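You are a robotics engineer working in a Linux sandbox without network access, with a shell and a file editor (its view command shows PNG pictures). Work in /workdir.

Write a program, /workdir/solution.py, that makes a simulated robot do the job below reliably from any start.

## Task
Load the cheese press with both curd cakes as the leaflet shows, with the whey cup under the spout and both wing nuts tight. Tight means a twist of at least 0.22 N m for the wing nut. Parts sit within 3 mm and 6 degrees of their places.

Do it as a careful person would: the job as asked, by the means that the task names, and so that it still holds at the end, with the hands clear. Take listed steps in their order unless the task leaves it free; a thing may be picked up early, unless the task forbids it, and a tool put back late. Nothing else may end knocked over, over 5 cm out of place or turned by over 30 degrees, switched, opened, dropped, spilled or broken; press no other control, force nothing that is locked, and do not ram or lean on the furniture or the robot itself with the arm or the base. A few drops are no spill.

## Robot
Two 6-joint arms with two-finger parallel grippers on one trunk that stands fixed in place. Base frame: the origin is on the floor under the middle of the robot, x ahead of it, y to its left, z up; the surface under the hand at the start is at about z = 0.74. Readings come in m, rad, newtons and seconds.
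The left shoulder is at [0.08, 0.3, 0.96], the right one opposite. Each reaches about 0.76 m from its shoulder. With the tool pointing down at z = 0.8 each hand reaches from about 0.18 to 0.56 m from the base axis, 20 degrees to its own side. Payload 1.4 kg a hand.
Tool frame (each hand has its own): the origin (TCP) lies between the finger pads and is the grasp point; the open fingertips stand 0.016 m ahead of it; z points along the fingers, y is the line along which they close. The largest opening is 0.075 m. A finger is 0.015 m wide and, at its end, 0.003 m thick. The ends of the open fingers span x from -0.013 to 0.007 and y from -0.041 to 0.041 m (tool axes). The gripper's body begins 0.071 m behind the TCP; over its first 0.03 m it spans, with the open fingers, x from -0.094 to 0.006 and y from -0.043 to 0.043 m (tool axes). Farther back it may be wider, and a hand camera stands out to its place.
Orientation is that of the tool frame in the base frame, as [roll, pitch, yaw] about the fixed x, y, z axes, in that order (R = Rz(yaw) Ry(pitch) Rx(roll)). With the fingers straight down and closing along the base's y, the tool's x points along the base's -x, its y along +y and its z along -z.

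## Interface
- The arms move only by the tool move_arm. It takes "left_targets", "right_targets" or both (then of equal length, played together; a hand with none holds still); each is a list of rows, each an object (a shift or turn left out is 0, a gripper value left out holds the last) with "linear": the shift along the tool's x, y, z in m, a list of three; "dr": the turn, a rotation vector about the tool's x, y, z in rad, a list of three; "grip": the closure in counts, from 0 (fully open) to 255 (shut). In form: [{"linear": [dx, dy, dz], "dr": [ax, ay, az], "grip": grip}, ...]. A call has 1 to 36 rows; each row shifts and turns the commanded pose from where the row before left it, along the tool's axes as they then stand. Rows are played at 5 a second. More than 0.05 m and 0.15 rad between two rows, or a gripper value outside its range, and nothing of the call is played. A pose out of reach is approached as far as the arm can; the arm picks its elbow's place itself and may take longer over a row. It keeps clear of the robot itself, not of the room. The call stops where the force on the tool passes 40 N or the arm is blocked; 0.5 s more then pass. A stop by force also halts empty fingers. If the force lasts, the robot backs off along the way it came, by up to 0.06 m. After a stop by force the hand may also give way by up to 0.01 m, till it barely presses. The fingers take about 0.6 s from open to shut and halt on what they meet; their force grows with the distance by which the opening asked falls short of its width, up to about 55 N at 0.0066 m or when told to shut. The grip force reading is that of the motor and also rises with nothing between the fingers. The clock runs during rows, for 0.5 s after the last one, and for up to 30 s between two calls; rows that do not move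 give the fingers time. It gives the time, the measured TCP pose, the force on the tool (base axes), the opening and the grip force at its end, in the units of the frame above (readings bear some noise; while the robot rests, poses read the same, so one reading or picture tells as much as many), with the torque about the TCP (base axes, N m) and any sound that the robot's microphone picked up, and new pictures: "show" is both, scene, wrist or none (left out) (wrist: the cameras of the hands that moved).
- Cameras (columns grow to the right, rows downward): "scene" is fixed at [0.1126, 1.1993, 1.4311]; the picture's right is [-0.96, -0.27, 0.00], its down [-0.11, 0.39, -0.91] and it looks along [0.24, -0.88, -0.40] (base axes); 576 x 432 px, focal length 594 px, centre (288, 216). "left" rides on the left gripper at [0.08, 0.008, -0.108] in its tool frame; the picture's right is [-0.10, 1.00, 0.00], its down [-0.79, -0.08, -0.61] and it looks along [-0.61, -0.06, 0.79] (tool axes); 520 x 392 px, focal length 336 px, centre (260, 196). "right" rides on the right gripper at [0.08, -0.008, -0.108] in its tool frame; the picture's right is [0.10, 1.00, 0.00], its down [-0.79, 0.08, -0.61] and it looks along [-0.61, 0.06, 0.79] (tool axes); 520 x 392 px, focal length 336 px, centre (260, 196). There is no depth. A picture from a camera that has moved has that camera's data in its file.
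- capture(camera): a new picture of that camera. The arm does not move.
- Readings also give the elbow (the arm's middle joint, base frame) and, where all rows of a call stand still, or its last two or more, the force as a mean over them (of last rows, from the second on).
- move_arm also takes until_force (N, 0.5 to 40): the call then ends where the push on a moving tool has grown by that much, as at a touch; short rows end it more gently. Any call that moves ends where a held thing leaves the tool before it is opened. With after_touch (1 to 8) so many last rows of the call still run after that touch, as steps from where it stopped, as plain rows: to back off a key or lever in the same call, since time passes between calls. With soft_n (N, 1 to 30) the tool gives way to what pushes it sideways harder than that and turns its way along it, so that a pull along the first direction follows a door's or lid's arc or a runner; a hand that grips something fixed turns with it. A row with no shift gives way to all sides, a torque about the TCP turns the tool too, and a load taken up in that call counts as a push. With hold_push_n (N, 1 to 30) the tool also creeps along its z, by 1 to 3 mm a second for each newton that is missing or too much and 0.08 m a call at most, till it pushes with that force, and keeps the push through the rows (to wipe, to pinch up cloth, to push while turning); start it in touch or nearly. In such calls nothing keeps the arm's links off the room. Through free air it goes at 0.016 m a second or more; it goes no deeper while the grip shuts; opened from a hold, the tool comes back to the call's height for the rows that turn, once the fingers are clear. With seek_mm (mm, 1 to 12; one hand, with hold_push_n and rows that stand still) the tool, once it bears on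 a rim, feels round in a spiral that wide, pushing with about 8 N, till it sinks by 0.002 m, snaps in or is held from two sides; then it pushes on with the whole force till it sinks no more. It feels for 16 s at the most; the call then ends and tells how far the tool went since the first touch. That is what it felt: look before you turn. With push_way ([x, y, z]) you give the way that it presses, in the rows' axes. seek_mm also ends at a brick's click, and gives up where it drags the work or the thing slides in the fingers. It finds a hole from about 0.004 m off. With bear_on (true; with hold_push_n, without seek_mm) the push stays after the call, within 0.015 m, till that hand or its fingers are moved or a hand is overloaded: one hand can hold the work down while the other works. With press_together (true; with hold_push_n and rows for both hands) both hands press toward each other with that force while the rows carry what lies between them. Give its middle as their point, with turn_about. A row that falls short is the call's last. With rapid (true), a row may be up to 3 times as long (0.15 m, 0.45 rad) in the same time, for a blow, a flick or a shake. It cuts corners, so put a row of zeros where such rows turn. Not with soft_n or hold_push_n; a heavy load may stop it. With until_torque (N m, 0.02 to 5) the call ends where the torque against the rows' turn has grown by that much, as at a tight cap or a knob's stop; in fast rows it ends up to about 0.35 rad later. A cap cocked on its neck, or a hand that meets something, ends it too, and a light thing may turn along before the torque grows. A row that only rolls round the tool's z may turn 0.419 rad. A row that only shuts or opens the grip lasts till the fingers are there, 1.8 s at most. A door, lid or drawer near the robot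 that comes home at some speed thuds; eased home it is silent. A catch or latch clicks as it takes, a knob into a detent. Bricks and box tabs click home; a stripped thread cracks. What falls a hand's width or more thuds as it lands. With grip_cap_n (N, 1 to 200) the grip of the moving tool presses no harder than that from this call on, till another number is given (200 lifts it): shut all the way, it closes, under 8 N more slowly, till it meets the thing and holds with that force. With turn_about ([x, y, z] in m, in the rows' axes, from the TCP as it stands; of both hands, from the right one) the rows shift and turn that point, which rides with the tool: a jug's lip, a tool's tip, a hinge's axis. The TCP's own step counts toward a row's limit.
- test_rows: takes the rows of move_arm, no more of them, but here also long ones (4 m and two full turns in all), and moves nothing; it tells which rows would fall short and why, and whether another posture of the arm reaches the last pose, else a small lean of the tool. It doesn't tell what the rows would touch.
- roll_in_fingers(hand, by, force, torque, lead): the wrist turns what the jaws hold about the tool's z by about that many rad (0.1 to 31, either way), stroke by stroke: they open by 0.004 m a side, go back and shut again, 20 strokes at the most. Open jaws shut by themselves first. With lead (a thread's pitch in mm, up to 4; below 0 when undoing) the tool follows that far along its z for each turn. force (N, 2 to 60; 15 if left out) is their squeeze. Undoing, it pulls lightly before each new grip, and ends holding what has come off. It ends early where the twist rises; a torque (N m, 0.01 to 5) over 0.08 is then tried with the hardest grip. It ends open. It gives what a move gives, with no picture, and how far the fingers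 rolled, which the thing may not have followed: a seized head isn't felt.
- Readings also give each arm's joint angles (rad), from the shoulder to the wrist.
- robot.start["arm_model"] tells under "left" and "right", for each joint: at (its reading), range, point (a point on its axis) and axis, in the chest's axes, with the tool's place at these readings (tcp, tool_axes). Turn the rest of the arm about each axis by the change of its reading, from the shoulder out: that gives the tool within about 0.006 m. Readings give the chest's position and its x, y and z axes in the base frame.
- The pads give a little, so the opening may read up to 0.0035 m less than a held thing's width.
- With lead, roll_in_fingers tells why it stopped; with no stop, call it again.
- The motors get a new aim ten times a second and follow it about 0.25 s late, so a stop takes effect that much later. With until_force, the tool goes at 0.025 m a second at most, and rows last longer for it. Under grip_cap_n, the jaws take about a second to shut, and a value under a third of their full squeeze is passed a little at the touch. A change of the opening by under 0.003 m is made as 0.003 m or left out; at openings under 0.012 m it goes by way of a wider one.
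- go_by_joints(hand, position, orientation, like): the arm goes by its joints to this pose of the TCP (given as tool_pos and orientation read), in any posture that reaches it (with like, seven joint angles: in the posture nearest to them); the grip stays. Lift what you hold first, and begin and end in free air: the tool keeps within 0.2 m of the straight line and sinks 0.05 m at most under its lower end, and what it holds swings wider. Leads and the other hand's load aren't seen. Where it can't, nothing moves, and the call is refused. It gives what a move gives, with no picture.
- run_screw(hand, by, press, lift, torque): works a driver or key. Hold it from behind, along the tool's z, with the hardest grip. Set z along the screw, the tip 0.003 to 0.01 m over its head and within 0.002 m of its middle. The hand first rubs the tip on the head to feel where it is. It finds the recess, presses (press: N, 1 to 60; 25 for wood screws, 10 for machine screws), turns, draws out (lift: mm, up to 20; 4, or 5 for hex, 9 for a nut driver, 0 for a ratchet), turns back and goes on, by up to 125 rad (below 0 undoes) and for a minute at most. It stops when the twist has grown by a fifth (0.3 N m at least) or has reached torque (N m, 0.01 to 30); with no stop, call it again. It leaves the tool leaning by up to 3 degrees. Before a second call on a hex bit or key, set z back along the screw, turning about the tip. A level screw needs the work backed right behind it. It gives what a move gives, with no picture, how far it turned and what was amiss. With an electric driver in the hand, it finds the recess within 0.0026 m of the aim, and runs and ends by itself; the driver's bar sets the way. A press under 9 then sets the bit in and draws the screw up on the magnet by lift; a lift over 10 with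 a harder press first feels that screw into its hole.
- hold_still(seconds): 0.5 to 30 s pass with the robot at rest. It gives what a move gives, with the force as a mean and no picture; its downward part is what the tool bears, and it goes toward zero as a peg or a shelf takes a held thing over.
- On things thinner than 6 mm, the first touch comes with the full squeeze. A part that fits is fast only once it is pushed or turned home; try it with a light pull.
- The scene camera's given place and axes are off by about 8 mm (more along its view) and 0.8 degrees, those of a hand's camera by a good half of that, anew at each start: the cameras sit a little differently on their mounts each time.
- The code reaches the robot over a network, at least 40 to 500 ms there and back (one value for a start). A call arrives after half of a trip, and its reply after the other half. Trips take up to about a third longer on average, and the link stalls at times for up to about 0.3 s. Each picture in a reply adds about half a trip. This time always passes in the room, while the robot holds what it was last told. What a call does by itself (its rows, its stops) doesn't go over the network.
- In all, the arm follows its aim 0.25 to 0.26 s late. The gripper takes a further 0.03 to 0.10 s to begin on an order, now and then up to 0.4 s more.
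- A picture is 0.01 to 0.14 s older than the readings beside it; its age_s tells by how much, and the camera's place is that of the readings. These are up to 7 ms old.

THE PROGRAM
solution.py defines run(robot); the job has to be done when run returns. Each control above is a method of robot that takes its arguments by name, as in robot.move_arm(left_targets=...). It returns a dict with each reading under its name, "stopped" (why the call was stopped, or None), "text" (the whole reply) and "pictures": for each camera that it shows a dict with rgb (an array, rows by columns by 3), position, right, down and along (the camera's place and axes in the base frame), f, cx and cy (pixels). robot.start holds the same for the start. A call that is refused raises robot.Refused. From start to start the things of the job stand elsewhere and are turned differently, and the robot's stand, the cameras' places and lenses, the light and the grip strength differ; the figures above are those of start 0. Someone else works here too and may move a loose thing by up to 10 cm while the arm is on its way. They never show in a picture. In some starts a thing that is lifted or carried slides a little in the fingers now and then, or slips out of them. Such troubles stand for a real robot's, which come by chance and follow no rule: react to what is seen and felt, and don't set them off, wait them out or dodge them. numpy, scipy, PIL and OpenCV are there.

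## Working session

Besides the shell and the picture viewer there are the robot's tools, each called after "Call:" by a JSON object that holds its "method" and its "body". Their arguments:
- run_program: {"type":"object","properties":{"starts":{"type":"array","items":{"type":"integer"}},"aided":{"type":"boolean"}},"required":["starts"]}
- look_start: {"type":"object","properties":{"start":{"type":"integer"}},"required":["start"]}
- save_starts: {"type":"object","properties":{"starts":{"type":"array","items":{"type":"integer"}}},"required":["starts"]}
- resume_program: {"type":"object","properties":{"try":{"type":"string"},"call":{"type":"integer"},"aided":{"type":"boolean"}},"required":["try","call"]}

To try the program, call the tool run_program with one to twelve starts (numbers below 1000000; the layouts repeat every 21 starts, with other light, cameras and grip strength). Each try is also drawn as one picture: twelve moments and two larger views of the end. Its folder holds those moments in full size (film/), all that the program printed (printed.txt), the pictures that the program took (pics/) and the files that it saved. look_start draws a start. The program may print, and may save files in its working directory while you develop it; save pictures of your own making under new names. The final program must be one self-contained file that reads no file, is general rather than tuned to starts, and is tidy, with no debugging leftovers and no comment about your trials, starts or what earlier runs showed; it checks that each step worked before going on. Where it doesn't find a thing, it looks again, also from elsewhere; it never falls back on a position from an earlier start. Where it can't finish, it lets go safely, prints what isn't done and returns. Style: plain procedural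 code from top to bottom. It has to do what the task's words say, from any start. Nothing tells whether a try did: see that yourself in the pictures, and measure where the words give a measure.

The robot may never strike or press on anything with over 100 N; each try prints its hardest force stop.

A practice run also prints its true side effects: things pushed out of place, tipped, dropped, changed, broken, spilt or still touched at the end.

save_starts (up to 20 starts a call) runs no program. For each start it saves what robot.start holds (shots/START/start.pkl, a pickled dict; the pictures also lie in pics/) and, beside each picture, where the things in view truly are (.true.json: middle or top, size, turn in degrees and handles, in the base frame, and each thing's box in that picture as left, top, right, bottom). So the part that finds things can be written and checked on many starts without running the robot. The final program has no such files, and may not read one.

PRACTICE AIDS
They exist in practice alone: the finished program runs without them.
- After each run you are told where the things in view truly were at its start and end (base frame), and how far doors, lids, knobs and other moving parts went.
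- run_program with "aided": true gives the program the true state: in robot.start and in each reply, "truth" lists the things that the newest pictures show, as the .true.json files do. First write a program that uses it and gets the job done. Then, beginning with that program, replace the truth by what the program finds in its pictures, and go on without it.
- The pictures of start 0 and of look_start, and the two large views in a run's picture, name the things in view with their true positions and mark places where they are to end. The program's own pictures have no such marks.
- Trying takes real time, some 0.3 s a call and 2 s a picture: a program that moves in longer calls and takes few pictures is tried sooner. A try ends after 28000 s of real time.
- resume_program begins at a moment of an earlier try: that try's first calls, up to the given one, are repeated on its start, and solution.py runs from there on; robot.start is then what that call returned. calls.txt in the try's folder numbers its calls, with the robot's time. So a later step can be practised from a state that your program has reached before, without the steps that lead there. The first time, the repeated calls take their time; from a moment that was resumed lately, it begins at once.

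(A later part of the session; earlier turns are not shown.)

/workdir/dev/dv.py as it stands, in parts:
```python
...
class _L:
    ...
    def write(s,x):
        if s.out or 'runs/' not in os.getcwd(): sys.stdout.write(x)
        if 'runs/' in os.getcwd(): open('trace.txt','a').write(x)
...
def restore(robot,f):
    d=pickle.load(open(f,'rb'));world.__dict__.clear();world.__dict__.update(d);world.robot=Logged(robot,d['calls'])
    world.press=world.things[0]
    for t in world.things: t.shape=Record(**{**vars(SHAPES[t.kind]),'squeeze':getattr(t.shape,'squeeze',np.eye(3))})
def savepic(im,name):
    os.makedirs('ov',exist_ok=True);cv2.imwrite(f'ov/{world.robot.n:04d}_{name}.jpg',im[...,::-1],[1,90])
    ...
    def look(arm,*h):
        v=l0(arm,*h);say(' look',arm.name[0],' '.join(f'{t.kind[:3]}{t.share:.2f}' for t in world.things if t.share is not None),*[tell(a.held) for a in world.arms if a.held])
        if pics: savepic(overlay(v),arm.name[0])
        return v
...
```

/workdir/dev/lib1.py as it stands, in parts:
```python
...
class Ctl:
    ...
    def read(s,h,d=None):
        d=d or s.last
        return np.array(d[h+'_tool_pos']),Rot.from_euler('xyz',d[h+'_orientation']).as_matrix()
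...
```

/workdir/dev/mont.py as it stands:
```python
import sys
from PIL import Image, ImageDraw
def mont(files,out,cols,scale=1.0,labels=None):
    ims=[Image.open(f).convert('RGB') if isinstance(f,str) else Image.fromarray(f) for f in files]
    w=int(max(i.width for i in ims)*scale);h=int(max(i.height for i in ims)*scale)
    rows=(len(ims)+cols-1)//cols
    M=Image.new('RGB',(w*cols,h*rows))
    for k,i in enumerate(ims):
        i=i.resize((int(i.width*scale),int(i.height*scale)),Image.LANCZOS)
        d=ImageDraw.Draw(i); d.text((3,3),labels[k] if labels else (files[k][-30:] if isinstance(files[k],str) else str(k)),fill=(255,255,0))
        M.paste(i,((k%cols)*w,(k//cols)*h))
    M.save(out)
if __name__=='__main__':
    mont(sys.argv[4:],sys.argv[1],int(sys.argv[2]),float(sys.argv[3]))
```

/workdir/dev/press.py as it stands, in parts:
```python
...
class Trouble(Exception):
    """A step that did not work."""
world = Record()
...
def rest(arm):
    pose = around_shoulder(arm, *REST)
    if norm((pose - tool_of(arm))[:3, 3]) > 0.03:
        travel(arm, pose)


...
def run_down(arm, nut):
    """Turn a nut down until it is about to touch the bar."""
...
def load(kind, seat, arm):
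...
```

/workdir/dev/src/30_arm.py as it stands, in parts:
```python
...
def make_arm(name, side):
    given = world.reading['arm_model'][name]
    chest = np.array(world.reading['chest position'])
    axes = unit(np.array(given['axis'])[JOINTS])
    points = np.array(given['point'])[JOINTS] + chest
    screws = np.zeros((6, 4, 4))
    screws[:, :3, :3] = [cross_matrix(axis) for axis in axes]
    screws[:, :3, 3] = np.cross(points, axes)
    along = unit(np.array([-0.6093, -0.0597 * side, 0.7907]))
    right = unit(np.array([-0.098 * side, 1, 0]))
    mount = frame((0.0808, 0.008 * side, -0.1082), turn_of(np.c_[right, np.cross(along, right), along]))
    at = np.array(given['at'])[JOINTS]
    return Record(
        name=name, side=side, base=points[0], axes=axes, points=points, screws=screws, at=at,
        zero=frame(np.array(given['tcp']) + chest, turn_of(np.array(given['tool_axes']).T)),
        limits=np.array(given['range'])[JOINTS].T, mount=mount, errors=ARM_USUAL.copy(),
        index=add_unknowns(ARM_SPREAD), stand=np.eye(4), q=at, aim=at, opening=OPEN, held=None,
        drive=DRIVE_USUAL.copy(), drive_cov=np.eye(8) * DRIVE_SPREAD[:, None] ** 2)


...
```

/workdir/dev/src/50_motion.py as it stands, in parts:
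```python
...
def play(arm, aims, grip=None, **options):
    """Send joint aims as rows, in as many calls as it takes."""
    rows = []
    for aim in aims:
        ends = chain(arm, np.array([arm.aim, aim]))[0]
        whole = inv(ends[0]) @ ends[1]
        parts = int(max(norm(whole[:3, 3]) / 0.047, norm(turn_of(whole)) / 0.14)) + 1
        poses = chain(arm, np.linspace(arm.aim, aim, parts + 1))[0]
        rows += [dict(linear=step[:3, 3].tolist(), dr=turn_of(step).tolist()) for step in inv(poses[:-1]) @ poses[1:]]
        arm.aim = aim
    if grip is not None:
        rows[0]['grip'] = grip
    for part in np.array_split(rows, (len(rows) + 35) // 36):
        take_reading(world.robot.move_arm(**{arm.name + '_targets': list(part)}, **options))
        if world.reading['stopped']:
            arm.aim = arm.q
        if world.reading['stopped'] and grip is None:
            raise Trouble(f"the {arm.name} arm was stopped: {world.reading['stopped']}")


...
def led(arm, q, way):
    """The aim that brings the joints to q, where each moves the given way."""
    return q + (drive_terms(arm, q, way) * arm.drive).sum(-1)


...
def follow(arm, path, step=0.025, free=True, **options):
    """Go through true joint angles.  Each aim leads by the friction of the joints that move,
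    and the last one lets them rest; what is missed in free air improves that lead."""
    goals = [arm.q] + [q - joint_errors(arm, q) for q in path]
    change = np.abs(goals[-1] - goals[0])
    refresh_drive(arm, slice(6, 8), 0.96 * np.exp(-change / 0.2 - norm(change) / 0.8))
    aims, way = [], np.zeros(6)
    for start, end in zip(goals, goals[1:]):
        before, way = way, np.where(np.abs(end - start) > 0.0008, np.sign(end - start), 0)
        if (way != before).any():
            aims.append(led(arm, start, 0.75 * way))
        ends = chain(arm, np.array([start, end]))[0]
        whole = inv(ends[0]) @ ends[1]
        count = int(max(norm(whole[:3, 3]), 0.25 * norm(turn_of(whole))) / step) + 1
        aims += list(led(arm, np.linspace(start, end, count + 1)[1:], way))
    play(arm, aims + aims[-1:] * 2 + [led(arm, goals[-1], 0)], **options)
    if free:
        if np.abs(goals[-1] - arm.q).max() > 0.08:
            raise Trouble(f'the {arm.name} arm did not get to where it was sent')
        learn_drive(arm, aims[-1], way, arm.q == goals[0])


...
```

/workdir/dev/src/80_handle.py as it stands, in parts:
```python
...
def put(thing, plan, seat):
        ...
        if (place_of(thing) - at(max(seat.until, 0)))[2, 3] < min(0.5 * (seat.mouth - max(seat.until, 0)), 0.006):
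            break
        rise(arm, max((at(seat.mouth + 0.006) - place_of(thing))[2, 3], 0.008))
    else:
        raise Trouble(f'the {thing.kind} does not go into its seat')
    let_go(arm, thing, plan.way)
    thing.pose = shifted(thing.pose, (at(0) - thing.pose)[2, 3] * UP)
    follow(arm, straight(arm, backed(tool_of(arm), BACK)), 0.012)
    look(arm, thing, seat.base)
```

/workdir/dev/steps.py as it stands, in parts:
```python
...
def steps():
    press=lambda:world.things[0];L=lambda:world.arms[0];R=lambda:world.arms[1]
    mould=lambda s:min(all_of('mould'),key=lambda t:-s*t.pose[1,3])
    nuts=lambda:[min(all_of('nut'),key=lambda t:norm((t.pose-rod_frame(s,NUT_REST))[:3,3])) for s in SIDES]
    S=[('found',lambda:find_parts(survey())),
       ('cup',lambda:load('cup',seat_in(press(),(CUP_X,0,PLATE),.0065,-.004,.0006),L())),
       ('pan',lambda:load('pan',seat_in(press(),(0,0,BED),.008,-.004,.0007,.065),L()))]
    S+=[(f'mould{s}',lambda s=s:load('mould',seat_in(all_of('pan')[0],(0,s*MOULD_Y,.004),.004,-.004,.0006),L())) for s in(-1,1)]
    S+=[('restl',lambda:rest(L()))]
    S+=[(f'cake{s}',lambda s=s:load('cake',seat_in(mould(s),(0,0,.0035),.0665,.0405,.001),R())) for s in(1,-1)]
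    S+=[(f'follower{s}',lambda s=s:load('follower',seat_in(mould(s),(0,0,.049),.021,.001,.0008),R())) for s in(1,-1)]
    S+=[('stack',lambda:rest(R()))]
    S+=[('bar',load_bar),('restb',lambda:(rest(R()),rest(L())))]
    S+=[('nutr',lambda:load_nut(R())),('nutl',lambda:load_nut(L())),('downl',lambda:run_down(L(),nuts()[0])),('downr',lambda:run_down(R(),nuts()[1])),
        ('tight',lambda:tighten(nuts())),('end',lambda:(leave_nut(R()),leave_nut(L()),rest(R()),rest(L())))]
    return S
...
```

```bash
cd /workdir; grep -h "kp" runs/*/trace.txt runs/*/printed.txt | head; cat dev/t_kp.py; python - <<'EOF'
import pickle,glob,re,sys
sys.path.insert(0,'/workdir/dev')
for f in sorted(glob.glob('/workdir/runs/0[12]*/log.pkl')):
    log=pickle.load(open(f,'rb'))
    for i,(m,kw,r) in enumerate(log):
        t=r.get('text') or ''
        extra=[p for p in t.split('\n') if not re.match(r'(time|left_|right_|chest|pictures?|truth)',p)]
        if (extra and m=='move_arm') or r.get('stopped'): print(f[14:26],i,m,r.get('stopped'),[e[:200] for e in extra])
EOF
```

```text
[355 t=638 w=14] kp [array([-11.2 ,  -0.04]), array([-12.89,   0.12]), array([-25.09,   0.19]), array([2.07, 0.11]), array([-1.88, -0.03]), array([-3., -0.])]
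[356 t=639 w=15] CHECKPOINT kp
[355 t=638 w=14] kp [array([-11.2 ,  -0.04]), array([-12.89,   0.12]), array([-25.09,   0.19]), array([2.07, 0.11]), array([-1.88, -0.03]), array([-3., -0.])]
from dv import *
for run in sys.argv[1:]:
  log=pickle.load(open(f'/workdir/runs/{run}/log.pkl','rb'))
  for name in('left','right'):
    arm,aims=aims_of(log,name);X=[];Y=[];G=[];Q=[]
    for (m,kw,r),a in zip(log,aims):
        if name+'_targets' not in kw: continue
        q=np.array(r[name+'_joint angles'])[JOINTS];J=chain(arm,q)[1]
        Y.append(J.T@np.r_[r[name+'_contact_force'],r[name+'_wrist_torque']]);X.append(a-q);G.append(gravity_levers(arm,q));Q.append(q)
    X,Y,G,Q=map(np.array,(X,Y,G,Q));out=[]
    for j in range(6):
        A=np.c_[X[:,j],np.ones(len(X)),G[:,j]];c=np.linalg.lstsq(A,Y[:,j],rcond=None)[0]
        out.append('%.1f,%.2f,%.2f(%.3f)'%(*c,np.std(A@c-Y[:,j])))
    print(run,name,len(X),' | '.join(out))

010_start1/l 2 move_arm None ["left joints allow a turn about the tool's z of: [2.094, -2.094]"]
010_start1/l 3 move_arm None ["left joints allow a turn about the tool's z of: [2.618, -1.571]"]
010_start1/l 5 move_arm None ["left joints allow a turn about the tool's z of: [2.094, -2.094]"]
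010_start1/l 7 move_arm None ["left joints allow a turn about the tool's z of: [1.222, -2.967]"]
010_start1/l 9 move_arm None ["left joints allow a turn about the tool's z of: [2.618, -1.396]"]
010_start1/l 11 move_arm None ["left joints allow a turn about the tool's z of: [1.745, -2.443]"]
010_start1/l 13 move_arm None ["left joints allow a turn about the tool's z of: [2.094, -2.094]"]
010_start1/l 15 move_arm None ["left joints allow a turn about the tool's z of: [2.269, -1.92]"]
010_start1/l 17 move_arm None ["left joints allow a turn about the tool's z of: [2.094, -2.094]"]
010_start1/l 19 move_arm None ["left joints allow a turn about the tool's z of: [2.094, -2.094]"]
010_start1/l 21 move_arm None ["left joints allow a turn about the tool's z of: [2.094, -2.094]"]
010_start1/l 23 move_arm None ["left joints allow a turn about the tool's z of: [2.094, -2.094]"]
010_start1/l 25 move_arm None ["right joints allow a turn about the tool's z of: [2.094, -2.094]"]
010_start1/l 26 move_arm None ["right joints allow a turn about the tool's z of: [1.571, -2.618]"]
010_start1/l 28 move_arm None ["right joints allow a turn about the tool's z of: [2.094, -2.094]"]
010_start1/l 30 move_arm None ["right joints allow a turn about the tool's z of: [2.793, -1.222]"]
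010_start1/l 32 move_arm None ["right joints allow a turn about the tool's z of: [1.396, -2.618]"]
010_start1/l 34 move_arm None ["right joints allow a turn about the tool's z of: [2.443, -1.745]"]
010_start1/l 36 move_arm None ["right joints allow a turn about the tool's z of: [2.094, -2.269]"]
010_start1/l 38 move_arm None ["right joints allow a turn about the tool's z of: [1.92, -2.269]"]
010_start1/l 40 move_arm None ["right joints allow a turn about the tool's z of: [2.094, -2.094]"]
010_start1/l 42 move_arm None ["right joints allow a turn about the tool's z of: [2.094, -2.094]"]
010_start1/l 44 move_arm None ["right joints allow a turn about the tool's z of: [2.094, -2.094]"]
010_start1/l 46 move_arm None ["right joints allow a turn about the tool's z of: [2.094, -2.269]"]
010_start1/l 47 move_arm None ["right joints allow a turn about the tool's z of: [2.094, -2.094]"]
010_start1/l 48 move_arm None ["right joints allow a turn about the tool's z of: [2.094, -2.094]"]
010_start1/l 49 move_arm None ["right joints allow a turn about the tool's z of: [2.094, -2.094]"]
010_start1/l 51 move_arm None ["right joints allow a turn about the tool's z of: [2.793, -1.396]"]
010_start1/l 53 move_arm None ["right joints allow a turn about the tool's z of: [1.396, -2.967]"]
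010_start1/l 55 move_arm None ["left joints allow a turn about the tool's z of: [2.094, -2.094]"]
010_start1/l 56 move_arm None ["left joints allow a turn about the tool's z of: [2.094, -2.094]"]
010_start1/l 57 move_arm None ["left joints allow a turn about the tool's z of: [2.094, -2.094]"]
010_start1/l 58 move_arm None ["left joints allow a turn about the tool's z of: [2.094, -2.094]"]
010_start1/l 59 move_arm None ["left joints allow a turn about the tool's z of: [2.094, -2.094]"]
010_start1/l 60 move_arm None ["left joints allow a turn about the tool's z of: [2.094, -2.094]"]
010_start1/l 61 move_arm None ["left joints allow a turn about the tool's z of: [2.094, -2.094]"]
010_start1/l 62 move_arm None ["left joints allow a turn about the tool's z of: [2.094, -2.094]"]
010_start1/l 63 move_arm None ["left joints allow a turn about the tool's z of: [2.094, -2.094]"]
010_start1/l 65 move_arm None ["left joints allow a turn about the tool's z of: [2.967, -1.396]"]
010_start1/l 67 move_arm None ["right joints allow a turn about the tool's z of: [1.92, -2.094]"]
010_start1/l 68 move_arm None ["right joints allow a turn about the tool's z of: [2.094, -2.094]"]
010_start1/l 69 move_arm None ["right joints allow a turn about the tool's z of: [2.094, -2.094]"]
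010_start1/l 70 move_arm None ["right joints allow a turn about the tool's z of: [2.094, -2.094]"]
010_start1/l 72 move_arm None ["right joints allow a turn about the tool's z of: [2.618, -1.571]"]
010_start1/l 74 move_arm None ["right joints allow a turn about the tool's z of: [2.094, -2.094]"]
010_start1/l 75 move_arm None ["right joints allow a turn about the tool's z of: [2.094, -2.094]"]
010_start1/l 76 move_arm None ["right joints allow a turn about the tool's z of: [2.094, -2.094]"]
010_start1/l 77 move_arm None ["right joints allow a turn about the tool's z of: [2.094, -2.094]"]
010_start1/l 78 move_arm None ["right joints allow a turn about the tool's z of: [2.094, -2.094]"]
010_start1/l 79 move_arm None ["right joints allow a turn about the tool's z of: [2.094, -2.094]"]
010_start1/l 80 move_arm None ["right joints allow a turn about the tool's z of: [2.094, -2.094]"]
010_start1/l 81 move_arm None ["right joints allow a turn about the tool's z of: [2.094, -2.094]"]
010_start1/l 82 move_arm None ["right joints allow a turn about the tool's z of: [2.094, -2.094]"]
010_start1/l 84 move_arm None ["right joints allow a turn about the tool's z of: [2.793, -1.396]"]
010_start1/l 86 move_arm None ["left joints allow a turn about the tool's z of: [2.094, -2.094]"]
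010_start1/l 87 move_arm None ["left joints allow a turn about the tool's z of: [2.094, -2.094]"]
010_start1/l 88 move_arm None ["left joints allow a turn about the tool's z of: [2.094, -2.094]"]
010_start1/l 89 move_arm None ["left joints allow a turn about the tool's z of: [2.094, -2.094]"]
010_start1/l 90 move_arm None ["left joints allow a turn about the tool's z of: [2.094, -2.094]"]
010_start1/l 91 move_arm None ["left joints allow a turn about the tool's z of: [2.094, -2.094]"]
010_start1/l 93 move_arm None ["left joints allow a turn about the tool's z of: [2.618, -1.571]"]
010_start1/l 95 move_arm None ["left joints allow a turn about the tool's z of: [2.094, -2.094]"]
010_start1/l 96 move_arm None ["left joints allow a turn about the tool's z of: [2.094, -2.094]"]
010_start1/l 97 move_arm None ["left joints allow a turn about the tool's z of: [2.094, -2.094]"]
010_start1/l 98 move_arm None ["left joints allow a turn about the tool's z of: [2.094, -2.094]"]
010_start1/l 100 move_arm None ["left joints allow a turn about the tool's z of: [2.793, -1.396]"]
010_start1/l 102 move_arm None ["left joints allow a turn about the tool's z of: [1.396, -2.618]"]
010_start1/l 104 move_arm None ["right joints allow a turn about the tool's z of: [2.094, -2.094]"]
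010_start1/l 105 move_arm None ["right joints allow a turn about the tool's z of: [2.094, -2.269]"]
010_start1/l 106 move_arm None ["right joints allow a turn about the tool's z of: [2.094, -2.269]"]
010_start1/l 107 move_arm None ["right joints allow a turn about the tool's z of: [2.094, -2.269]"]
010_start1/l 108 move_arm None ["right joints allow a turn about the tool's z of: [2.094, -2.269]"]
010_start1/l 109 move_arm None ["right joints allow a turn about the tool's z of: [2.094, -2.269]"]
010_start1/l 110 move_arm None ["right joints allow a turn about the tool's z of: [2.094, -2.269]"]
010_start1/l 112 move_arm None ["right joints allow a turn about the tool's z of: [2.793, -1.396]"]
010_start1/l 114 move_arm None ["right joints allow a turn about the tool's z of: [1.396, -2.967]"]
010_start1/l 116 move_arm None ["right joints allow a turn about the tool's z of: [2.094, -2.094]"]
010_start1/l 117 move_arm None ["right joints allow a turn about the tool's z of: [2.094, -2.094]"]
010_start1/l 118 move_arm None ["right joints allow a turn about the tool's z of: [2.094, -2.094]"]
010_start1/l 119 move_arm None ["right joints allow a turn about the tool's z of: [2.094, -2.094]"]
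010_start1/l 120 move_arm None ["right joints allow a turn about the tool's z of: [2.094, -2.094]"]
010_start1/l 121 move_arm None ["right joints allow a turn about the tool's z of: [2.094, -2.094]"]
010_start1/l 122 move_arm None ["right joints allow a turn about the tool's z of: [2.094, -2.094]"]
010_start1/l 123 move_arm None ["right joints allow a turn about the tool's z of: [2.094, -2.094]"]
010_start1/l 124 move_arm None ["right joints allow a turn about the tool's z of: [2.094, -2.094]"]
010_start1/l 126 move_arm None ["right joints allow a turn about the tool's z of: [2.618, -1.571]"]
010_start1/l 128 move_arm None ["right joints allow a turn about the tool's z of: [1.396, -2.793]"]
010_start14/ 2 move_arm None ["left joints allow a turn about the tool's z of: [2.094, -2.094]"]
010_start14/ 3 move_arm None ["left joints allow a turn about the tool's z of: [2.618, -1.571]"]
010_start14/ 5 move_arm None ["left joints allow a turn about the tool's z of: [2.094, -2.094]"]
010_start14/ 7 move_arm None ["left joints allow a turn about the tool's z of: [1.222, -2.967]"]
010_start14/ 9 move_arm None ["left joints allow a turn about the tool's z of: [2.793, -1.396]"]
010_start14/ 11 move_arm None ["left joints allow a turn about the tool's z of: [1.745, -2.443]"]
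010_start14/ 13 move_arm None ["left joints allow a turn about the tool's z of: [2.269, -2.094]"]
010_start14/ 15 move_arm None ["left joints allow a turn about the tool's z of: [2.269, -1.92]"]
010_start14/ 17 move_arm None ["left joints allow a turn about the tool's z of: [2.094, -2.094]"]
010_start14/ 19 move_arm None ["left joints allow a turn about the tool's z of: [2.094, -2.094]"]
010_start14/ 21 move_arm None ["left joints allow a turn about the tool's z of: [2.094, -2.094]"]
010_start14/ 23 move_arm None ["left joints allow a turn about the tool's z of: [2.094, -2.094]"]
010_start14/ 25 move_arm None ["right joints allow a turn about the tool's z of: [2.793, -1.396]"]
010_start14/ 26 move_arm None ["right joints allow a turn about the tool's z of: [1.571, -2.618]"]
010_start14/ 28 move_arm None ["right joints allow a turn about the tool's z of: [2.094, -2.094]"]
010_start14/ 30 move_arm None ["right joints allow a turn about the tool's z of: [2.967, -1.222]"]
010_start14/ 32 move_arm None ["right joints allow a turn about the tool's z of: [1.396, -2.618]"]
010_start14/ 34 move_arm None ["right joints allow a turn about the tool's z of: [2.443, -1.745]"]
010_start14/ 36 move_arm None ["right joints allow a turn about the tool's z of: [2.094, -2.269]"]
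010_start14/ 38 move_arm None ["right joints allow a turn about the tool's z of: [1.92, -2.269]"]
010_start14/ 40 move_arm None ["right joints allow a turn about the tool's z of: [2.094, -2.094]"]
010_start14/ 42 move_arm None ["right joints allow a turn about the tool's z of: [2.094, -2.094]"]
010_start14/ 44 move_arm None ["right joints allow a turn about the tool's z of: [2.094, -2.094]"]
010_start14/ 46 move_arm None ["right joints allow a turn about the tool's z of: [2.094, -2.094]"]
010_start14/ 47 move_arm None ["right joints allow a turn about the tool's z of: [2.094, -2.094]"]
010_start14/ 48 move_arm None ["right joints allow a turn about the tool's z of: [2.094, -2.094]"]
010_start14/ 49 move_arm None ["right joints allow a turn about the tool's z of: [2.094, -2.094]"]
010_start14/ 50 move_arm None ["right joints allow a turn about the tool's z of: [2.094, -2.094]"]
010_start14/ 51 move_arm None ["right joints allow a turn about the tool's z of: [2.094, -2.094]"]
010_start14/ 52 move_arm None ["right joints allow a turn about the tool's z of: [2.094, -2.094]"]
010_start14/ 53 move_arm None ["right joints allow a turn about the tool's z of: [2.094, -2.094]"]
010_start14/ 54 move_arm None ["right joints allow a turn about the tool's z of: [2.094, -2.094]"]
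010_start14/ 55 move_arm None ["right joints allow a turn about the tool's z of: [2.094, -2.094]"]
010_start14/ 57 move_arm None ["right joints allow a turn about the tool's z of: [2.793, -1.396]"]
010_start14/ 59 move_arm None ["right joints allow a turn about the tool's z of: [1.396, -2.793]"]
010_start14/ 61 move_arm None ["left joints allow a turn about the tool's z of: [2.094, -2.094]"]
010_start14/ 62 move_arm None ["left joints allow a turn about the tool's z of: [2.094, -2.094]"]
010_start14/ 63 move_arm None ["left joints allow a turn about the tool's z of: [2.094, -2.094]"]
010_start14/ 64 move_arm None ["left joints allow a turn about the tool's z of: [2.094, -2.094]"]
010_start14/ 65 move_arm None ["left joints allow a turn about the tool's z of: [2.094, -2.094]"]
010_start14/ 66 move_arm None ["left joints allow a turn about the tool's z of: [2.094, -2.094]"]
010_start14/ 67 move_arm None ["left joints allow a turn about the tool's z of: [2.094, -2.094]"]
010_start14/ 68 move_arm None ["left joints allow a turn about the tool's z of: [2.094, -2.094]"]
010_start14/ 69 move_arm None ["left joints allow a turn about the tool's z of: [2.094, -2.094]"]
010_start14/ 71 move_arm None ["left joints allow a turn about the tool's z of: [2.793, -1.396]"]
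010_start14/ 73 move_arm None ["right joints allow a turn about the tool's z of: [2.094, -2.094]"]
010_start14/ 74 move_arm None ["right joints allow a turn about the tool's z of: [2.094, -2.094]"]
010_start14/ 75 move_arm None ["right joints allow a turn about the tool's z of: [2.094, -2.094]"]
010_start14/ 76 move_arm None ["right joints allow a turn about the tool's z of: [2.094, -2.094]"]
010_start14/ 77 move_arm None ["right joints allow a turn about the tool's z of: [2.094, -2.094]"]
010_start14/ 78 move_arm None ["right joints allow a turn about the tool's z of: [2.094, -2.094]"]
010_start14/ 79 move_arm None ["right joints allow a turn about the tool's z of: [2.094, -2.094]"]
010_start14/ 80 move_arm None ["right joints allow a turn about the tool's z of: [2.094, -2.094]"]
010_start14/ 81 move_arm None ["right joints allow a turn about the tool's z of: [2.094, -2.094]"]
010_start14/ 83 move_arm None ["right joints allow a turn about the tool's z of: [2.618, -1.396]"]
< truncated lines 161-1956 >
...low a turn about the tool's z of: [2.967, -1.222]"]
023_start3/l 8 move_arm None ["right joints allow a turn about the tool's z of: [2.094, -2.094]"]
023_start3/l 10 move_arm None ["right joints allow a turn about the tool's z of: [2.094, -2.094]"]
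023_start3/l 11 move_arm None ["right joints allow a turn about the tool's z of: [2.793, -1.222]"]
023_start3/l 13 move_arm None ["right joints allow a turn about the tool's z of: [2.618, -1.396]"]
023_start3/l 15 move_arm None ["right joints allow a turn about the tool's z of: [2.618, -1.571]"]
023_start3/l 17 move_arm None ["right joints allow a turn about the tool's z of: [2.618, -1.571]"]
023_start3/l 18 move_arm None ["right joints allow a turn about the tool's z of: [2.618, -1.571]"]
023_start3/l 19 move_arm None ["right joints allow a turn about the tool's z of: [2.618, -1.571]"]
023_start3/l 20 move_arm None ["right joints allow a turn about the tool's z of: [2.618, -1.571]"]
023_start3/l 21 move_arm None ["right joints allow a turn about the tool's z of: [2.618, -1.571]"]
023_start3/l 22 move_arm None ["right joints allow a turn about the tool's z of: [2.618, -1.571]"]
023_start3/l 24 move_arm None ["right joints allow a turn about the tool's z of: [2.094, -1.92]"]
023_start3/l 25 move_arm None ["left joints allow a turn about the tool's z of: [1.396, -2.793]"]
023_start3/l 28 move_arm None ["right joints allow a turn about the tool's z of: [2.269, -1.92]"]
023_start3/l 29 move_arm None ["right joints allow a turn about the tool's z of: [2.269, -1.92]"]
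023_start3/l 30 move_arm None ["right joints allow a turn about the tool's z of: [2.269, -1.92]"]
023_start3/l 31 move_arm None ["right joints allow a turn about the tool's z of: [2.094, -1.92]"]
023_start3/l 34 move_arm None ["right joints allow a turn about the tool's z of: [2.269, -1.92]"]
023_start3/l 36 move_arm None ["right joints allow a turn about the tool's z of: [2.269, -1.92]"]
023_start3/l 37 move_arm None ["right joints allow a turn about the tool's z of: [2.269, -1.92]"]
023_start3/l 39 move_arm None ["left joints allow a turn about the tool's z of: [2.094, -2.094]"]
023_start3/l 40 move_arm None ["right joints allow a turn about the tool's z of: [2.269, -1.92]"]
023_start3/l 41 move_arm None ["right joints allow a turn about the tool's z of: [2.967, -1.222]"]
023_start3/l 43 move_arm None ["right joints allow a turn about the tool's z of: [2.967, -1.396]"]
023_start3/l 45 move_arm None ["right joints allow a turn about the tool's z of: [2.967, -1.396]"]
023_start3/l 47 move_arm None ["right joints allow a turn about the tool's z of: [2.967, -1.396]"]
023_start3/l 48 move_arm None ["right joints allow a turn about the tool's z of: [2.967, -1.396]"]
023_start3/l 49 move_arm None ["right joints allow a turn about the tool's z of: [2.967, -1.396]"]
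023_start3/l 51 move_arm None ["right joints allow a turn about the tool's z of: [2.793, -1.222]"]
023_start3/l 53 move_arm None ["right joints allow a turn about the tool's z of: [2.793, -1.222]"]
023_start3/l 55 move_arm None ["right joints allow a turn about the tool's z of: [2.793, -1.222]"]
023_start3/l 56 move_arm None ["right joints allow a turn about the tool's z of: [2.967, -1.222]"]
023_start3/l 58 move_arm None ["right joints allow a turn about the tool's z of: [2.094, -2.094]"]
023_start3/l 59 move_arm None ["left joints allow a turn about the tool's z of: [2.094, -2.094]"]
023_start3/l 60 move_arm None ["left joints allow a turn about the tool's z of: [1.047, -3.142]"]
023_start3/l 62 move_arm None ["left joints allow a turn about the tool's z of: [1.222, -2.967]"]
023_start3/l 64 move_arm None ["left joints allow a turn about the tool's z of: [1.222, -2.967]"]
023_start3/l 66 move_arm None ["left joints allow a turn about the tool's z of: [1.222, -2.967]"]
023_start3/l 67 move_arm None ["left joints allow a turn about the tool's z of: [1.222, -2.967]"]
023_start3/l 68 move_arm None ["left joints allow a turn about the tool's z of: [1.222, -2.967]"]
023_start3/l 69 move_arm None ["left joints allow a turn about the tool's z of: [1.222, -2.967]"]
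023_start3/l 70 move_arm None ["left joints allow a turn about the tool's z of: [1.222, -2.967]"]
023_start3/l 72 move_arm None ["left joints allow a turn about the tool's z of: [1.92, -2.269]"]
023_start3/l 73 move_arm None ["right joints allow a turn about the tool's z of: [2.793, -1.396]"]
023_start3/l 76 move_arm None ["left joints allow a turn about the tool's z of: [1.92, -2.094]"]
023_start3/l 77 move_arm None ["left joints allow a turn about the tool's z of: [1.92, -2.094]"]
023_start3/l 78 move_arm None ["left joints allow a turn about the tool's z of: [1.92, -2.094]"]
023_start3/l 79 move_arm None ["left joints allow a turn about the tool's z of: [1.92, -2.094]"]
023_start3/l 82 move_arm None ["left joints allow a turn about the tool's z of: [1.92, -2.094]"]
023_start3/l 83 move_arm None ["left joints allow a turn about the tool's z of: [1.92, -2.094]"]
023_start3/l 84 move_arm None ["left joints allow a turn about the tool's z of: [1.92, -2.094]"]
023_start3/l 85 move_arm None ["left joints allow a turn about the tool's z of: [1.92, -2.094]"]
023_start3/l 88 move_arm None ["left joints allow a turn about the tool's z of: [1.92, -2.094]"]
023_start3/l 89 move_arm None ["left joints allow a turn about the tool's z of: [1.92, -2.094]"]
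023_start3/l 92 move_arm None ["left joints allow a turn about the tool's z of: [1.92, -2.269]"]
023_start3/l 94 move_arm None ["left joints allow a turn about the tool's z of: [1.92, -2.269]"]
023_start3/l 95 move_arm None ["left joints allow a turn about the tool's z of: [1.92, -2.269]"]
023_start3/l 97 move_arm None ["right joints allow a turn about the tool's z of: [2.094, -2.094]"]
023_start3/l 98 move_arm None ["left joints allow a turn about the tool's z of: [1.92, -2.269]"]
023_start3/l 99 move_arm None ["left joints allow a turn about the tool's z of: [2.094, -2.094]"]
023_start3/l 101 move_arm None ["left joints allow a turn about the tool's z of: [2.094, -2.094]"]
023_start3/l 103 move_arm None ["left joints allow a turn about the tool's z of: [1.92, -2.094]"]
023_start3/l 104 move_arm None ["left joints allow a turn about the tool's z of: [1.92, -2.094]"]
023_start3/l 105 move_arm None ["left joints allow a turn about the tool's z of: [1.222, -2.967]"]
023_start3/l 106 move_arm None ["left joints allow a turn about the tool's z of: [1.222, -2.967]"]
023_start3/l 107 move_arm None ["left joints allow a turn about the tool's z of: [1.222, -2.967]"]
023_start3/l 109 move_arm None ["left joints allow a turn about the tool's z of: [2.793, -1.396]"]
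023_start3/l 110 move_arm None ["left joints allow a turn about the tool's z of: [2.793, -1.396]"]
023_start3/l 111 move_arm None ["left joints allow a turn about the tool's z of: [1.222, -2.967]"]
023_start3/l 112 move_arm None ["left joints allow a turn about the tool's z of: [1.222, -2.967]"]
023_start3/l 113 move_arm None ["left joints allow a turn about the tool's z of: [1.222, -2.967]"]
023_start3/l 115 move_arm None ["left joints allow a turn about the tool's z of: [2.793, -1.222]"]
023_start3/l 116 move_arm None ["left joints allow a turn about the tool's z of: [2.793, -1.222]"]
023_start3/l 117 move_arm None ["left joints allow a turn about the tool's z of: [1.222, -2.967]"]
023_start3/l 118 move_arm None ["left joints allow a turn about the tool's z of: [1.222, -2.967]"]
023_start3/l 119 move_arm None ["left joints allow a turn about the tool's z of: [1.222, -2.967]"]
023_start3/l 121 move_arm None ["left joints allow a turn about the tool's z of: [2.793, -1.396]"]
023_start3/l 122 move_arm None ["left joints allow a turn about the tool's z of: [2.793, -1.396]"]
023_start3/l 123 move_arm None ["left joints allow a turn about the tool's z of: [1.222, -2.967]"]
023_start3/l 124 move_arm None ["left joints allow a turn about the tool's z of: [1.222, -2.967]"]
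023_start3/l 125 move_arm None ["left joints allow a turn about the tool's z of: [1.222, -2.967]"]
023_start3/l 127 move_arm None ["left joints allow a turn about the tool's z of: [2.793, -1.222]"]
023_start3/l 128 move_arm None ["left joints allow a turn about the tool's z of: [2.793, -1.222]"]
023_start3/l 129 move_arm None ["left joints allow a turn about the tool's z of: [1.222, -2.967]"]
023_start3/l 130 move_arm None ["left joints allow a turn about the tool's z of: [1.222, -2.967]"]
023_start3/l 131 move_arm None ["left joints allow a turn about the tool's z of: [1.222, -2.967]"]
023_start3/l 133 move_arm None ["left joints allow a turn about the tool's z of: [2.793, -1.396]"]
023_start3/l 134 move_arm None ["left joints allow a turn about the tool's z of: [2.793, -1.396]"]
023_start3/l 135 move_arm None ["left joints allow a turn about the tool's z of: [1.222, -2.967]"]
023_start3/l 136 move_arm None ["left joints allow a turn about the tool's z of: [1.222, -2.967]"]
023_start3/l 137 move_arm None ["left joints allow a turn about the tool's z of: [1.222, -2.967]"]
023_start3/l 139 move_arm None ["left joints allow a turn about the tool's z of: [2.793, -1.222]"]
023_start3/l 140 move_arm None ["left joints allow a turn about the tool's z of: [2.793, -1.222]"]
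023_start3/l 141 move_arm None ["left joints allow a turn about the tool's z of: [1.222, -2.967]"]
023_start3/l 142 move_arm None ["left joints allow a turn about the tool's z of: [1.222, -2.967]"]
023_start3/l 143 move_arm None ["left joints allow a turn about the tool's z of: [1.222, -2.967]"]
023_start3/l 145 move_arm None ["left joints allow a turn about the tool's z of: [2.793, -1.396]"]
023_start3/l 146 move_arm None ["left joints allow a turn about the tool's z of: [2.793, -1.396]"]
023_start3/l 147 move_arm None ["left joints allow a turn about the tool's z of: [1.222, -2.967]"]
023_start3/l 148 move_arm None ["left joints allow a turn about the tool's z of: [1.222, -2.967]"]
023_start3/l 149 move_arm None ["left joints allow a turn about the tool's z of: [1.222, -2.967]"]
023_start3/l 151 move_arm None ["left joints allow a turn about the tool's z of: [2.793, -1.222]"]
023_start3/l 152 move_arm None ["left joints allow a turn about the tool's z of: [2.793, -1.222]"]
023_start3/l 153 move_arm None ["left joints allow a turn about the tool's z of: [1.222, -2.967]"]
023_start3/l 154 move_arm None ["left joints allow a turn about the tool's z of: [1.222, -2.967]"]
023_start3/l 155 move_arm None ["left joints allow a turn about the tool's z of: [1.222, -2.967]"]
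023_start3/l 157 move_arm None ["left joints allow a turn about the tool's z of: [2.793, -1.396]"]
023_start3/l 158 move_arm None ["left joints allow a turn about the tool's z of: [2.793, -1.396]"]
023_start3/l 159 move_arm None ["left joints allow a turn about the tool's z of: [1.222, -2.967]"]
023_start3/l 160 move_arm None ["left joints allow a turn about the tool's z of: [1.222, -2.967]"]
023_start3/l 161 move_arm None ["left joints allow a turn about the tool's z of: [1.222, -2.967]"]
023_start3/l 163 move_arm None ["left joints allow a turn about the tool's z of: [2.793, -1.222]"]
023_start3/l 164 move_arm None ["left joints allow a turn about the tool's z of: [2.793, -1.222]"]
023_start3/l 165 move_arm None ["left joints allow a turn about the tool's z of: [1.222, -2.967]"]
023_start3/l 166 move_arm None ["left joints allow a turn about the tool's z of: [1.222, -2.967]"]
023_start3/l 167 move_arm None ["left joints allow a turn about the tool's z of: [1.222, -2.967]"]
023_start3/l 169 move_arm None ["left joints allow a turn about the tool's z of: [2.793, -1.396]"]
023_start3/l 170 move_arm None ["left joints allow a turn about the tool's z of: [2.793, -1.396]"]
023_start3/l 171 move_arm None ["left joints allow a turn about the tool's z of: [1.222, -2.967]"]
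023_start3/l 172 move_arm None ["left joints allow a turn about the tool's z of: [1.222, -2.967]"]
023_start3/l 173 move_arm None ["left joints allow a turn about the tool's z of: [1.222, -2.967]"]
023_start3/l 175 move_arm None ["left joints allow a turn about the tool's z of: [2.618, -1.396]"]
023_start3/l 176 move_arm None ["left joints allow a turn about the tool's z of: [2.618, -1.396]"]
023_start3/l 177 move_arm None ["left joints allow a turn about the tool's z of: [1.222, -2.967]"]
023_start3/l 178 move_arm None ["left joints allow a turn about the tool's z of: [1.222, -2.967]"]
023_start3/l 179 move_arm None ["left joints allow a turn about the tool's z of: [1.222, -2.967]"]
023_start3/l 181 move_arm None ["left joints allow a turn about the tool's z of: [2.793, -1.222]"]
023_start3/l 182 move_arm None ["left joints allow a turn about the tool's z of: [2.793, -1.222]"]
023_start3/l 183 move_arm None ["left joints allow a turn about the tool's z of: [1.222, -2.967]"]
023_start3/l 184 move_arm None ["left joints allow a turn about the tool's z of: [1.222, -2.967]"]
023_start3/l 185 move_arm None ["left joints allow a turn about the tool's z of: [1.222, -2.967]"]
023_start3/l 187 move_arm None ["left joints allow a turn about the tool's z of: [2.618, -1.396]"]
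023_start3/l 188 move_arm None ["left joints allow a turn about the tool's z of: [2.618, -1.396]"]
024_start3/l 1 move_arm None ["left joints allow a turn about the tool's z of: [1.92, -2.269]"]
024_start3/l 2 move_arm None ["left joints allow a turn about the tool's z of: [2.094, -2.094]"]
024_start3/l 4 move_arm None ["left joints allow a turn about the tool's z of: [2.094, -2.094]"]
024_start3/l 6 move_arm None ["left joints allow a turn about the tool's z of: [1.92, -2.094]"]
024_start3/l 7 move_arm None ["left joints allow a turn about the tool's z of: [1.92, -2.094]"]
024_start3/l 8 move_arm None ["left joints allow a turn about the tool's z of: [1.222, -2.967]"]
024_start3/l 9 move_arm None ["left joints allow a turn about the tool's z of: [1.222, -2.967]"]
024_start3/l 10 move_arm None ["left joints allow a turn about the tool's z of: [1.222, -2.967]"]
024_start3/l 11 move_arm None ["left joints allow a turn about the tool's z of: [2.094, -2.094]"]
024_start3/l 13 move_arm None ['left hand out of reach, approached as far as the arm can: row 7 (row 7: the arm would meet the other arm; short by 0.001 m and 0.07 rad)', "left joints allow a turn about the tool's z of: [0.0, -1.571]"]
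024_start3/l 14 move_arm None ["left joints allow a turn about the tool's z of: [0.0, -1.571]"]
024_start3/l 15 move_arm None ["left joints allow a turn about the tool's z of: [0.873, -3.316]"]
024_start3/l 16 move_arm None ["left joints allow a turn about the tool's z of: [0.524, 0.0]"]
024_start3/l 17 move_arm None ["left joints allow a turn about the tool's z of: [0.524, 0.0]"]
024_start3/l 18 move_arm None ['left hand out of reach, approached as far as the arm can: row 1 (row 1: joint 4 at its end (1 is at the shoulder); short by 0.015 m and 0.122 rad)', "left joints allow a turn about the tool's z of: [0.524, 0.0]"]
```

```bash
cd /workdir/dev; python - <<'EOF'
from dv import *
log=pickle.load(open('/workdir/runs/024_start3/log.pkl','rb'))
r=log[13][2];print([k for k in r if k not in log[12][2]],[ (k,r[k]) for k in r if 'reach' in k or k=='taken'])
import glob
for f in sorted(glob.glob('/workdir/runs/0[12]*/log.pkl'))[-8:]:
    log=pickle.load(open(f,'rb'))
    for i,(m,kw,r) in enumerate(log):
        if r.get('stopped'): print(f[14:26],i,r['stopped'][:300])
        for k in r:
            if 'sound' in k or 'hear' in k or 'micro' in k: print(f[14:26],i,k,r[k])
EOF
```

```text
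['time', 'left_tool_pos', 'left_orientation', 'left_contact_force', 'left_wrist_torque', 'left_grip_width', 'left_grasp_force', 'left_joint angles', 'left_elbow', 'left hand out of reach, approached as far as the arm can', 'right_tool_pos', 'right_orientation', 'right_contact_force', 'right_wrist_torque', 'right_grip_width', 'right_grasp_force', 'right_joint angles', 'right_elbow', "left joints allow a turn about the tool's z of", 'chest position', 'chest axes'] [('left hand out of reach, approached as far as the arm can', 'row 7 (row 7: the arm would meet the other arm; short by 0.001 m and 0.07 rad)')]
020_start3/l 82 stopped in row 11 (right hand): the force on the tool passed its limit at 46 N (the readings are from after the stop); the commanded pose is now the measured one
021_start3/l 136 stopped in row 1 (right hand): the held thing left the tool; the commanded pose is now the measured one
021_start3/l 147 stopped in row 6 (right hand): the held thing left the tool; the commanded pose is now the measured one
```

```bash
cd /workdir/dev; python - <<'EOF'
p='src/50_motion.py';s=open(p).read()
s=s.replace('''        if world.reading['stopped']:
            arm.aim = arm.q
        if world.reading['stopped'] and grip is None:
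            raise Trouble(f"the {arm.name} arm was stopped: {world.reading['stopped']}")
''','''        stopped, short = world.reading['stopped'], 'out of reach' in world.reading['text']
        if stopped or short:
            arm.aim, arm.astray = (arm.q, 0) if stopped else (led(arm, arm.q, 0), 3)
            if grip is None:
                raise Trouble(f"the {arm.name} arm {stopped or 'fell short of its aim'}")
''')
s=s.replace('''    if free:
        if np.abs''','''    if free and arm.astray:
        arm.aim, arm.astray = arm.aim + np.abs(way) * (arm.q - goals[-1]), arm.astray - 1
    elif free:
        if np.abs''')
s=s.replace('''and the last one lets them rest; what is missed in free air improves that lead."""''','''and the last one lets them rest.  What is missed in free air improves that lead,
    or shows where the robot has its aim after a row fell short."""''')
open(p,'w').write(s)
p='src/30_arm.py';s=open(p).read()
s=s.replace("q=at, aim=at, opening","q=at, aim=at, astray=0, opening")
open(p,'w').write(s)
p='src/80_handle.py';s=open(p).read()
s=s.replace('''    look(arm, thing, seat.base)
''','''    look(arm, thing, seat.base)
    if watcher:
        rest(watcher)
''')
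open(p,'w').write(s)
p='dv.py';s=open(p).read()
s=s.replace("    world.press=world.things[0]\n","    world.press=world.things[0]\n    for a in world.arms: a.astray=getattr(a,'astray',0)\n")
open(p,'w').write(s)
p='steps.py';s=open(p).read()
s=s.replace("('downl',lambda:run_down(L(),nuts()[0]))","('downl',lambda:(rest(R()),run_down(L(),nuts()[0])))")
open(p,'w').write(s)
EOF
sh build.sh
```

```text
(no output)
```

Call:
{"method": "resume_program", "body": {"try": "023_start3", "call": 441, "aided": true}}

```text
start 3: the program ran to its end; ended at 1792 s after 466 calls; force stops 0; side effects: press nut is still touched; picture: runs/025_start3/film.png
truly, at the start (base frame, m): whey pan middle [0.557, 0.231, 0.749], turned -91.0 degrees; cheese mould middle [0.333, 0.226, 0.775], turned -74.0 degrees; curd cake middle [0.367, -0.18, 0.774], turned -84.0 degrees; wooden follower middle [0.509, -0.181, 0.767], turned -89.0 degrees; cheese mould middle [0.449, 0.21, 0.775], turned -91.0 degrees; curd cake middle [0.377, -0.263, 0.774], turned -84.0 degrees; wooden follower middle [0.614, -0.313, 0.767], turned -98.0 degrees; pressure bar middle [0.543, -0.384, 0.748], turned -2.0 degrees; whey cup middle [0.54, 0.435, 0.762], turned -80.0 degrees; wing nut middle [0.389, -0.479, 0.751], turned -80.0 degrees; wing nut middle [0.638, -0.464, 0.751], turned -77.0 degrees; curd board middle [0.372, -0.222, 0.746], turned -84.0 degrees
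truly, at the end (base frame, m): whey pan middle [0.523, 0.0, 0.811], turned -91.0 degrees; cheese mould middle [0.538, 0.041, 0.841], turned -5.0 degrees; wooden follower middle [0.537, -0.039, 0.881], turned -140.0 degrees; cheese mould middle [0.537, -0.04, 0.841], turned -82.0 degrees; wooden follower middle [0.539, 0.041, 0.882], turned -48.0 degrees; pressure bar middle [0.538, -0.001, 0.917], turned 90.0 degrees; whey cup middle [0.447, 0.0, 0.772], turned -66.0 degrees; wing nut middle [0.538, 0.1, 0.936], turned -62.0 degrees; wing nut middle [0.538, -0.1, 0.935], turned -5.0 degrees; press leaflet middle [0.753, 0.007, 0.873], turned -86.0 degrees; curd board middle [0.372, -0.222, 0.746], turned -84.0 degrees
[441 t=788 w=0] resumed /workdir/runs/023_start3/ck_nutl.pkl 0.0
[824 t=1647 w=834] twist 0 0.21890110618208725
[836 t=1666 w=861] twist 1 0.2911550122513852
[844 t=1680 w=878] twist 2 0.06743374211921954
[856 t=1698 w=907] twist 3 0.3272091911729206
[864 t=1712 w=924] twist 4 0.09129883913466164
[872 t=1727 w=945] twist 5 -0.010185762735819342
[880 t=1741 w=964] twist 6 0.1448234230981146
[888 t=1756 w=984] twist 7 0.03341257172083284
[895 t=1768 w=998] twist 8 -0.040602734680319774
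[903 t=1782 w=1017] twist 9 0.19876358342100006
[907 t=1792 w=1031] FAILED Trouble('the left arm stopped in row 6 (left hand): the held thing left the tool; the commanded pose is now the measured one') ['<lambda>:22', 'tighten:1589', 'stroke:1560', 'swing:1496', 'follow:882', 'play:835']
```

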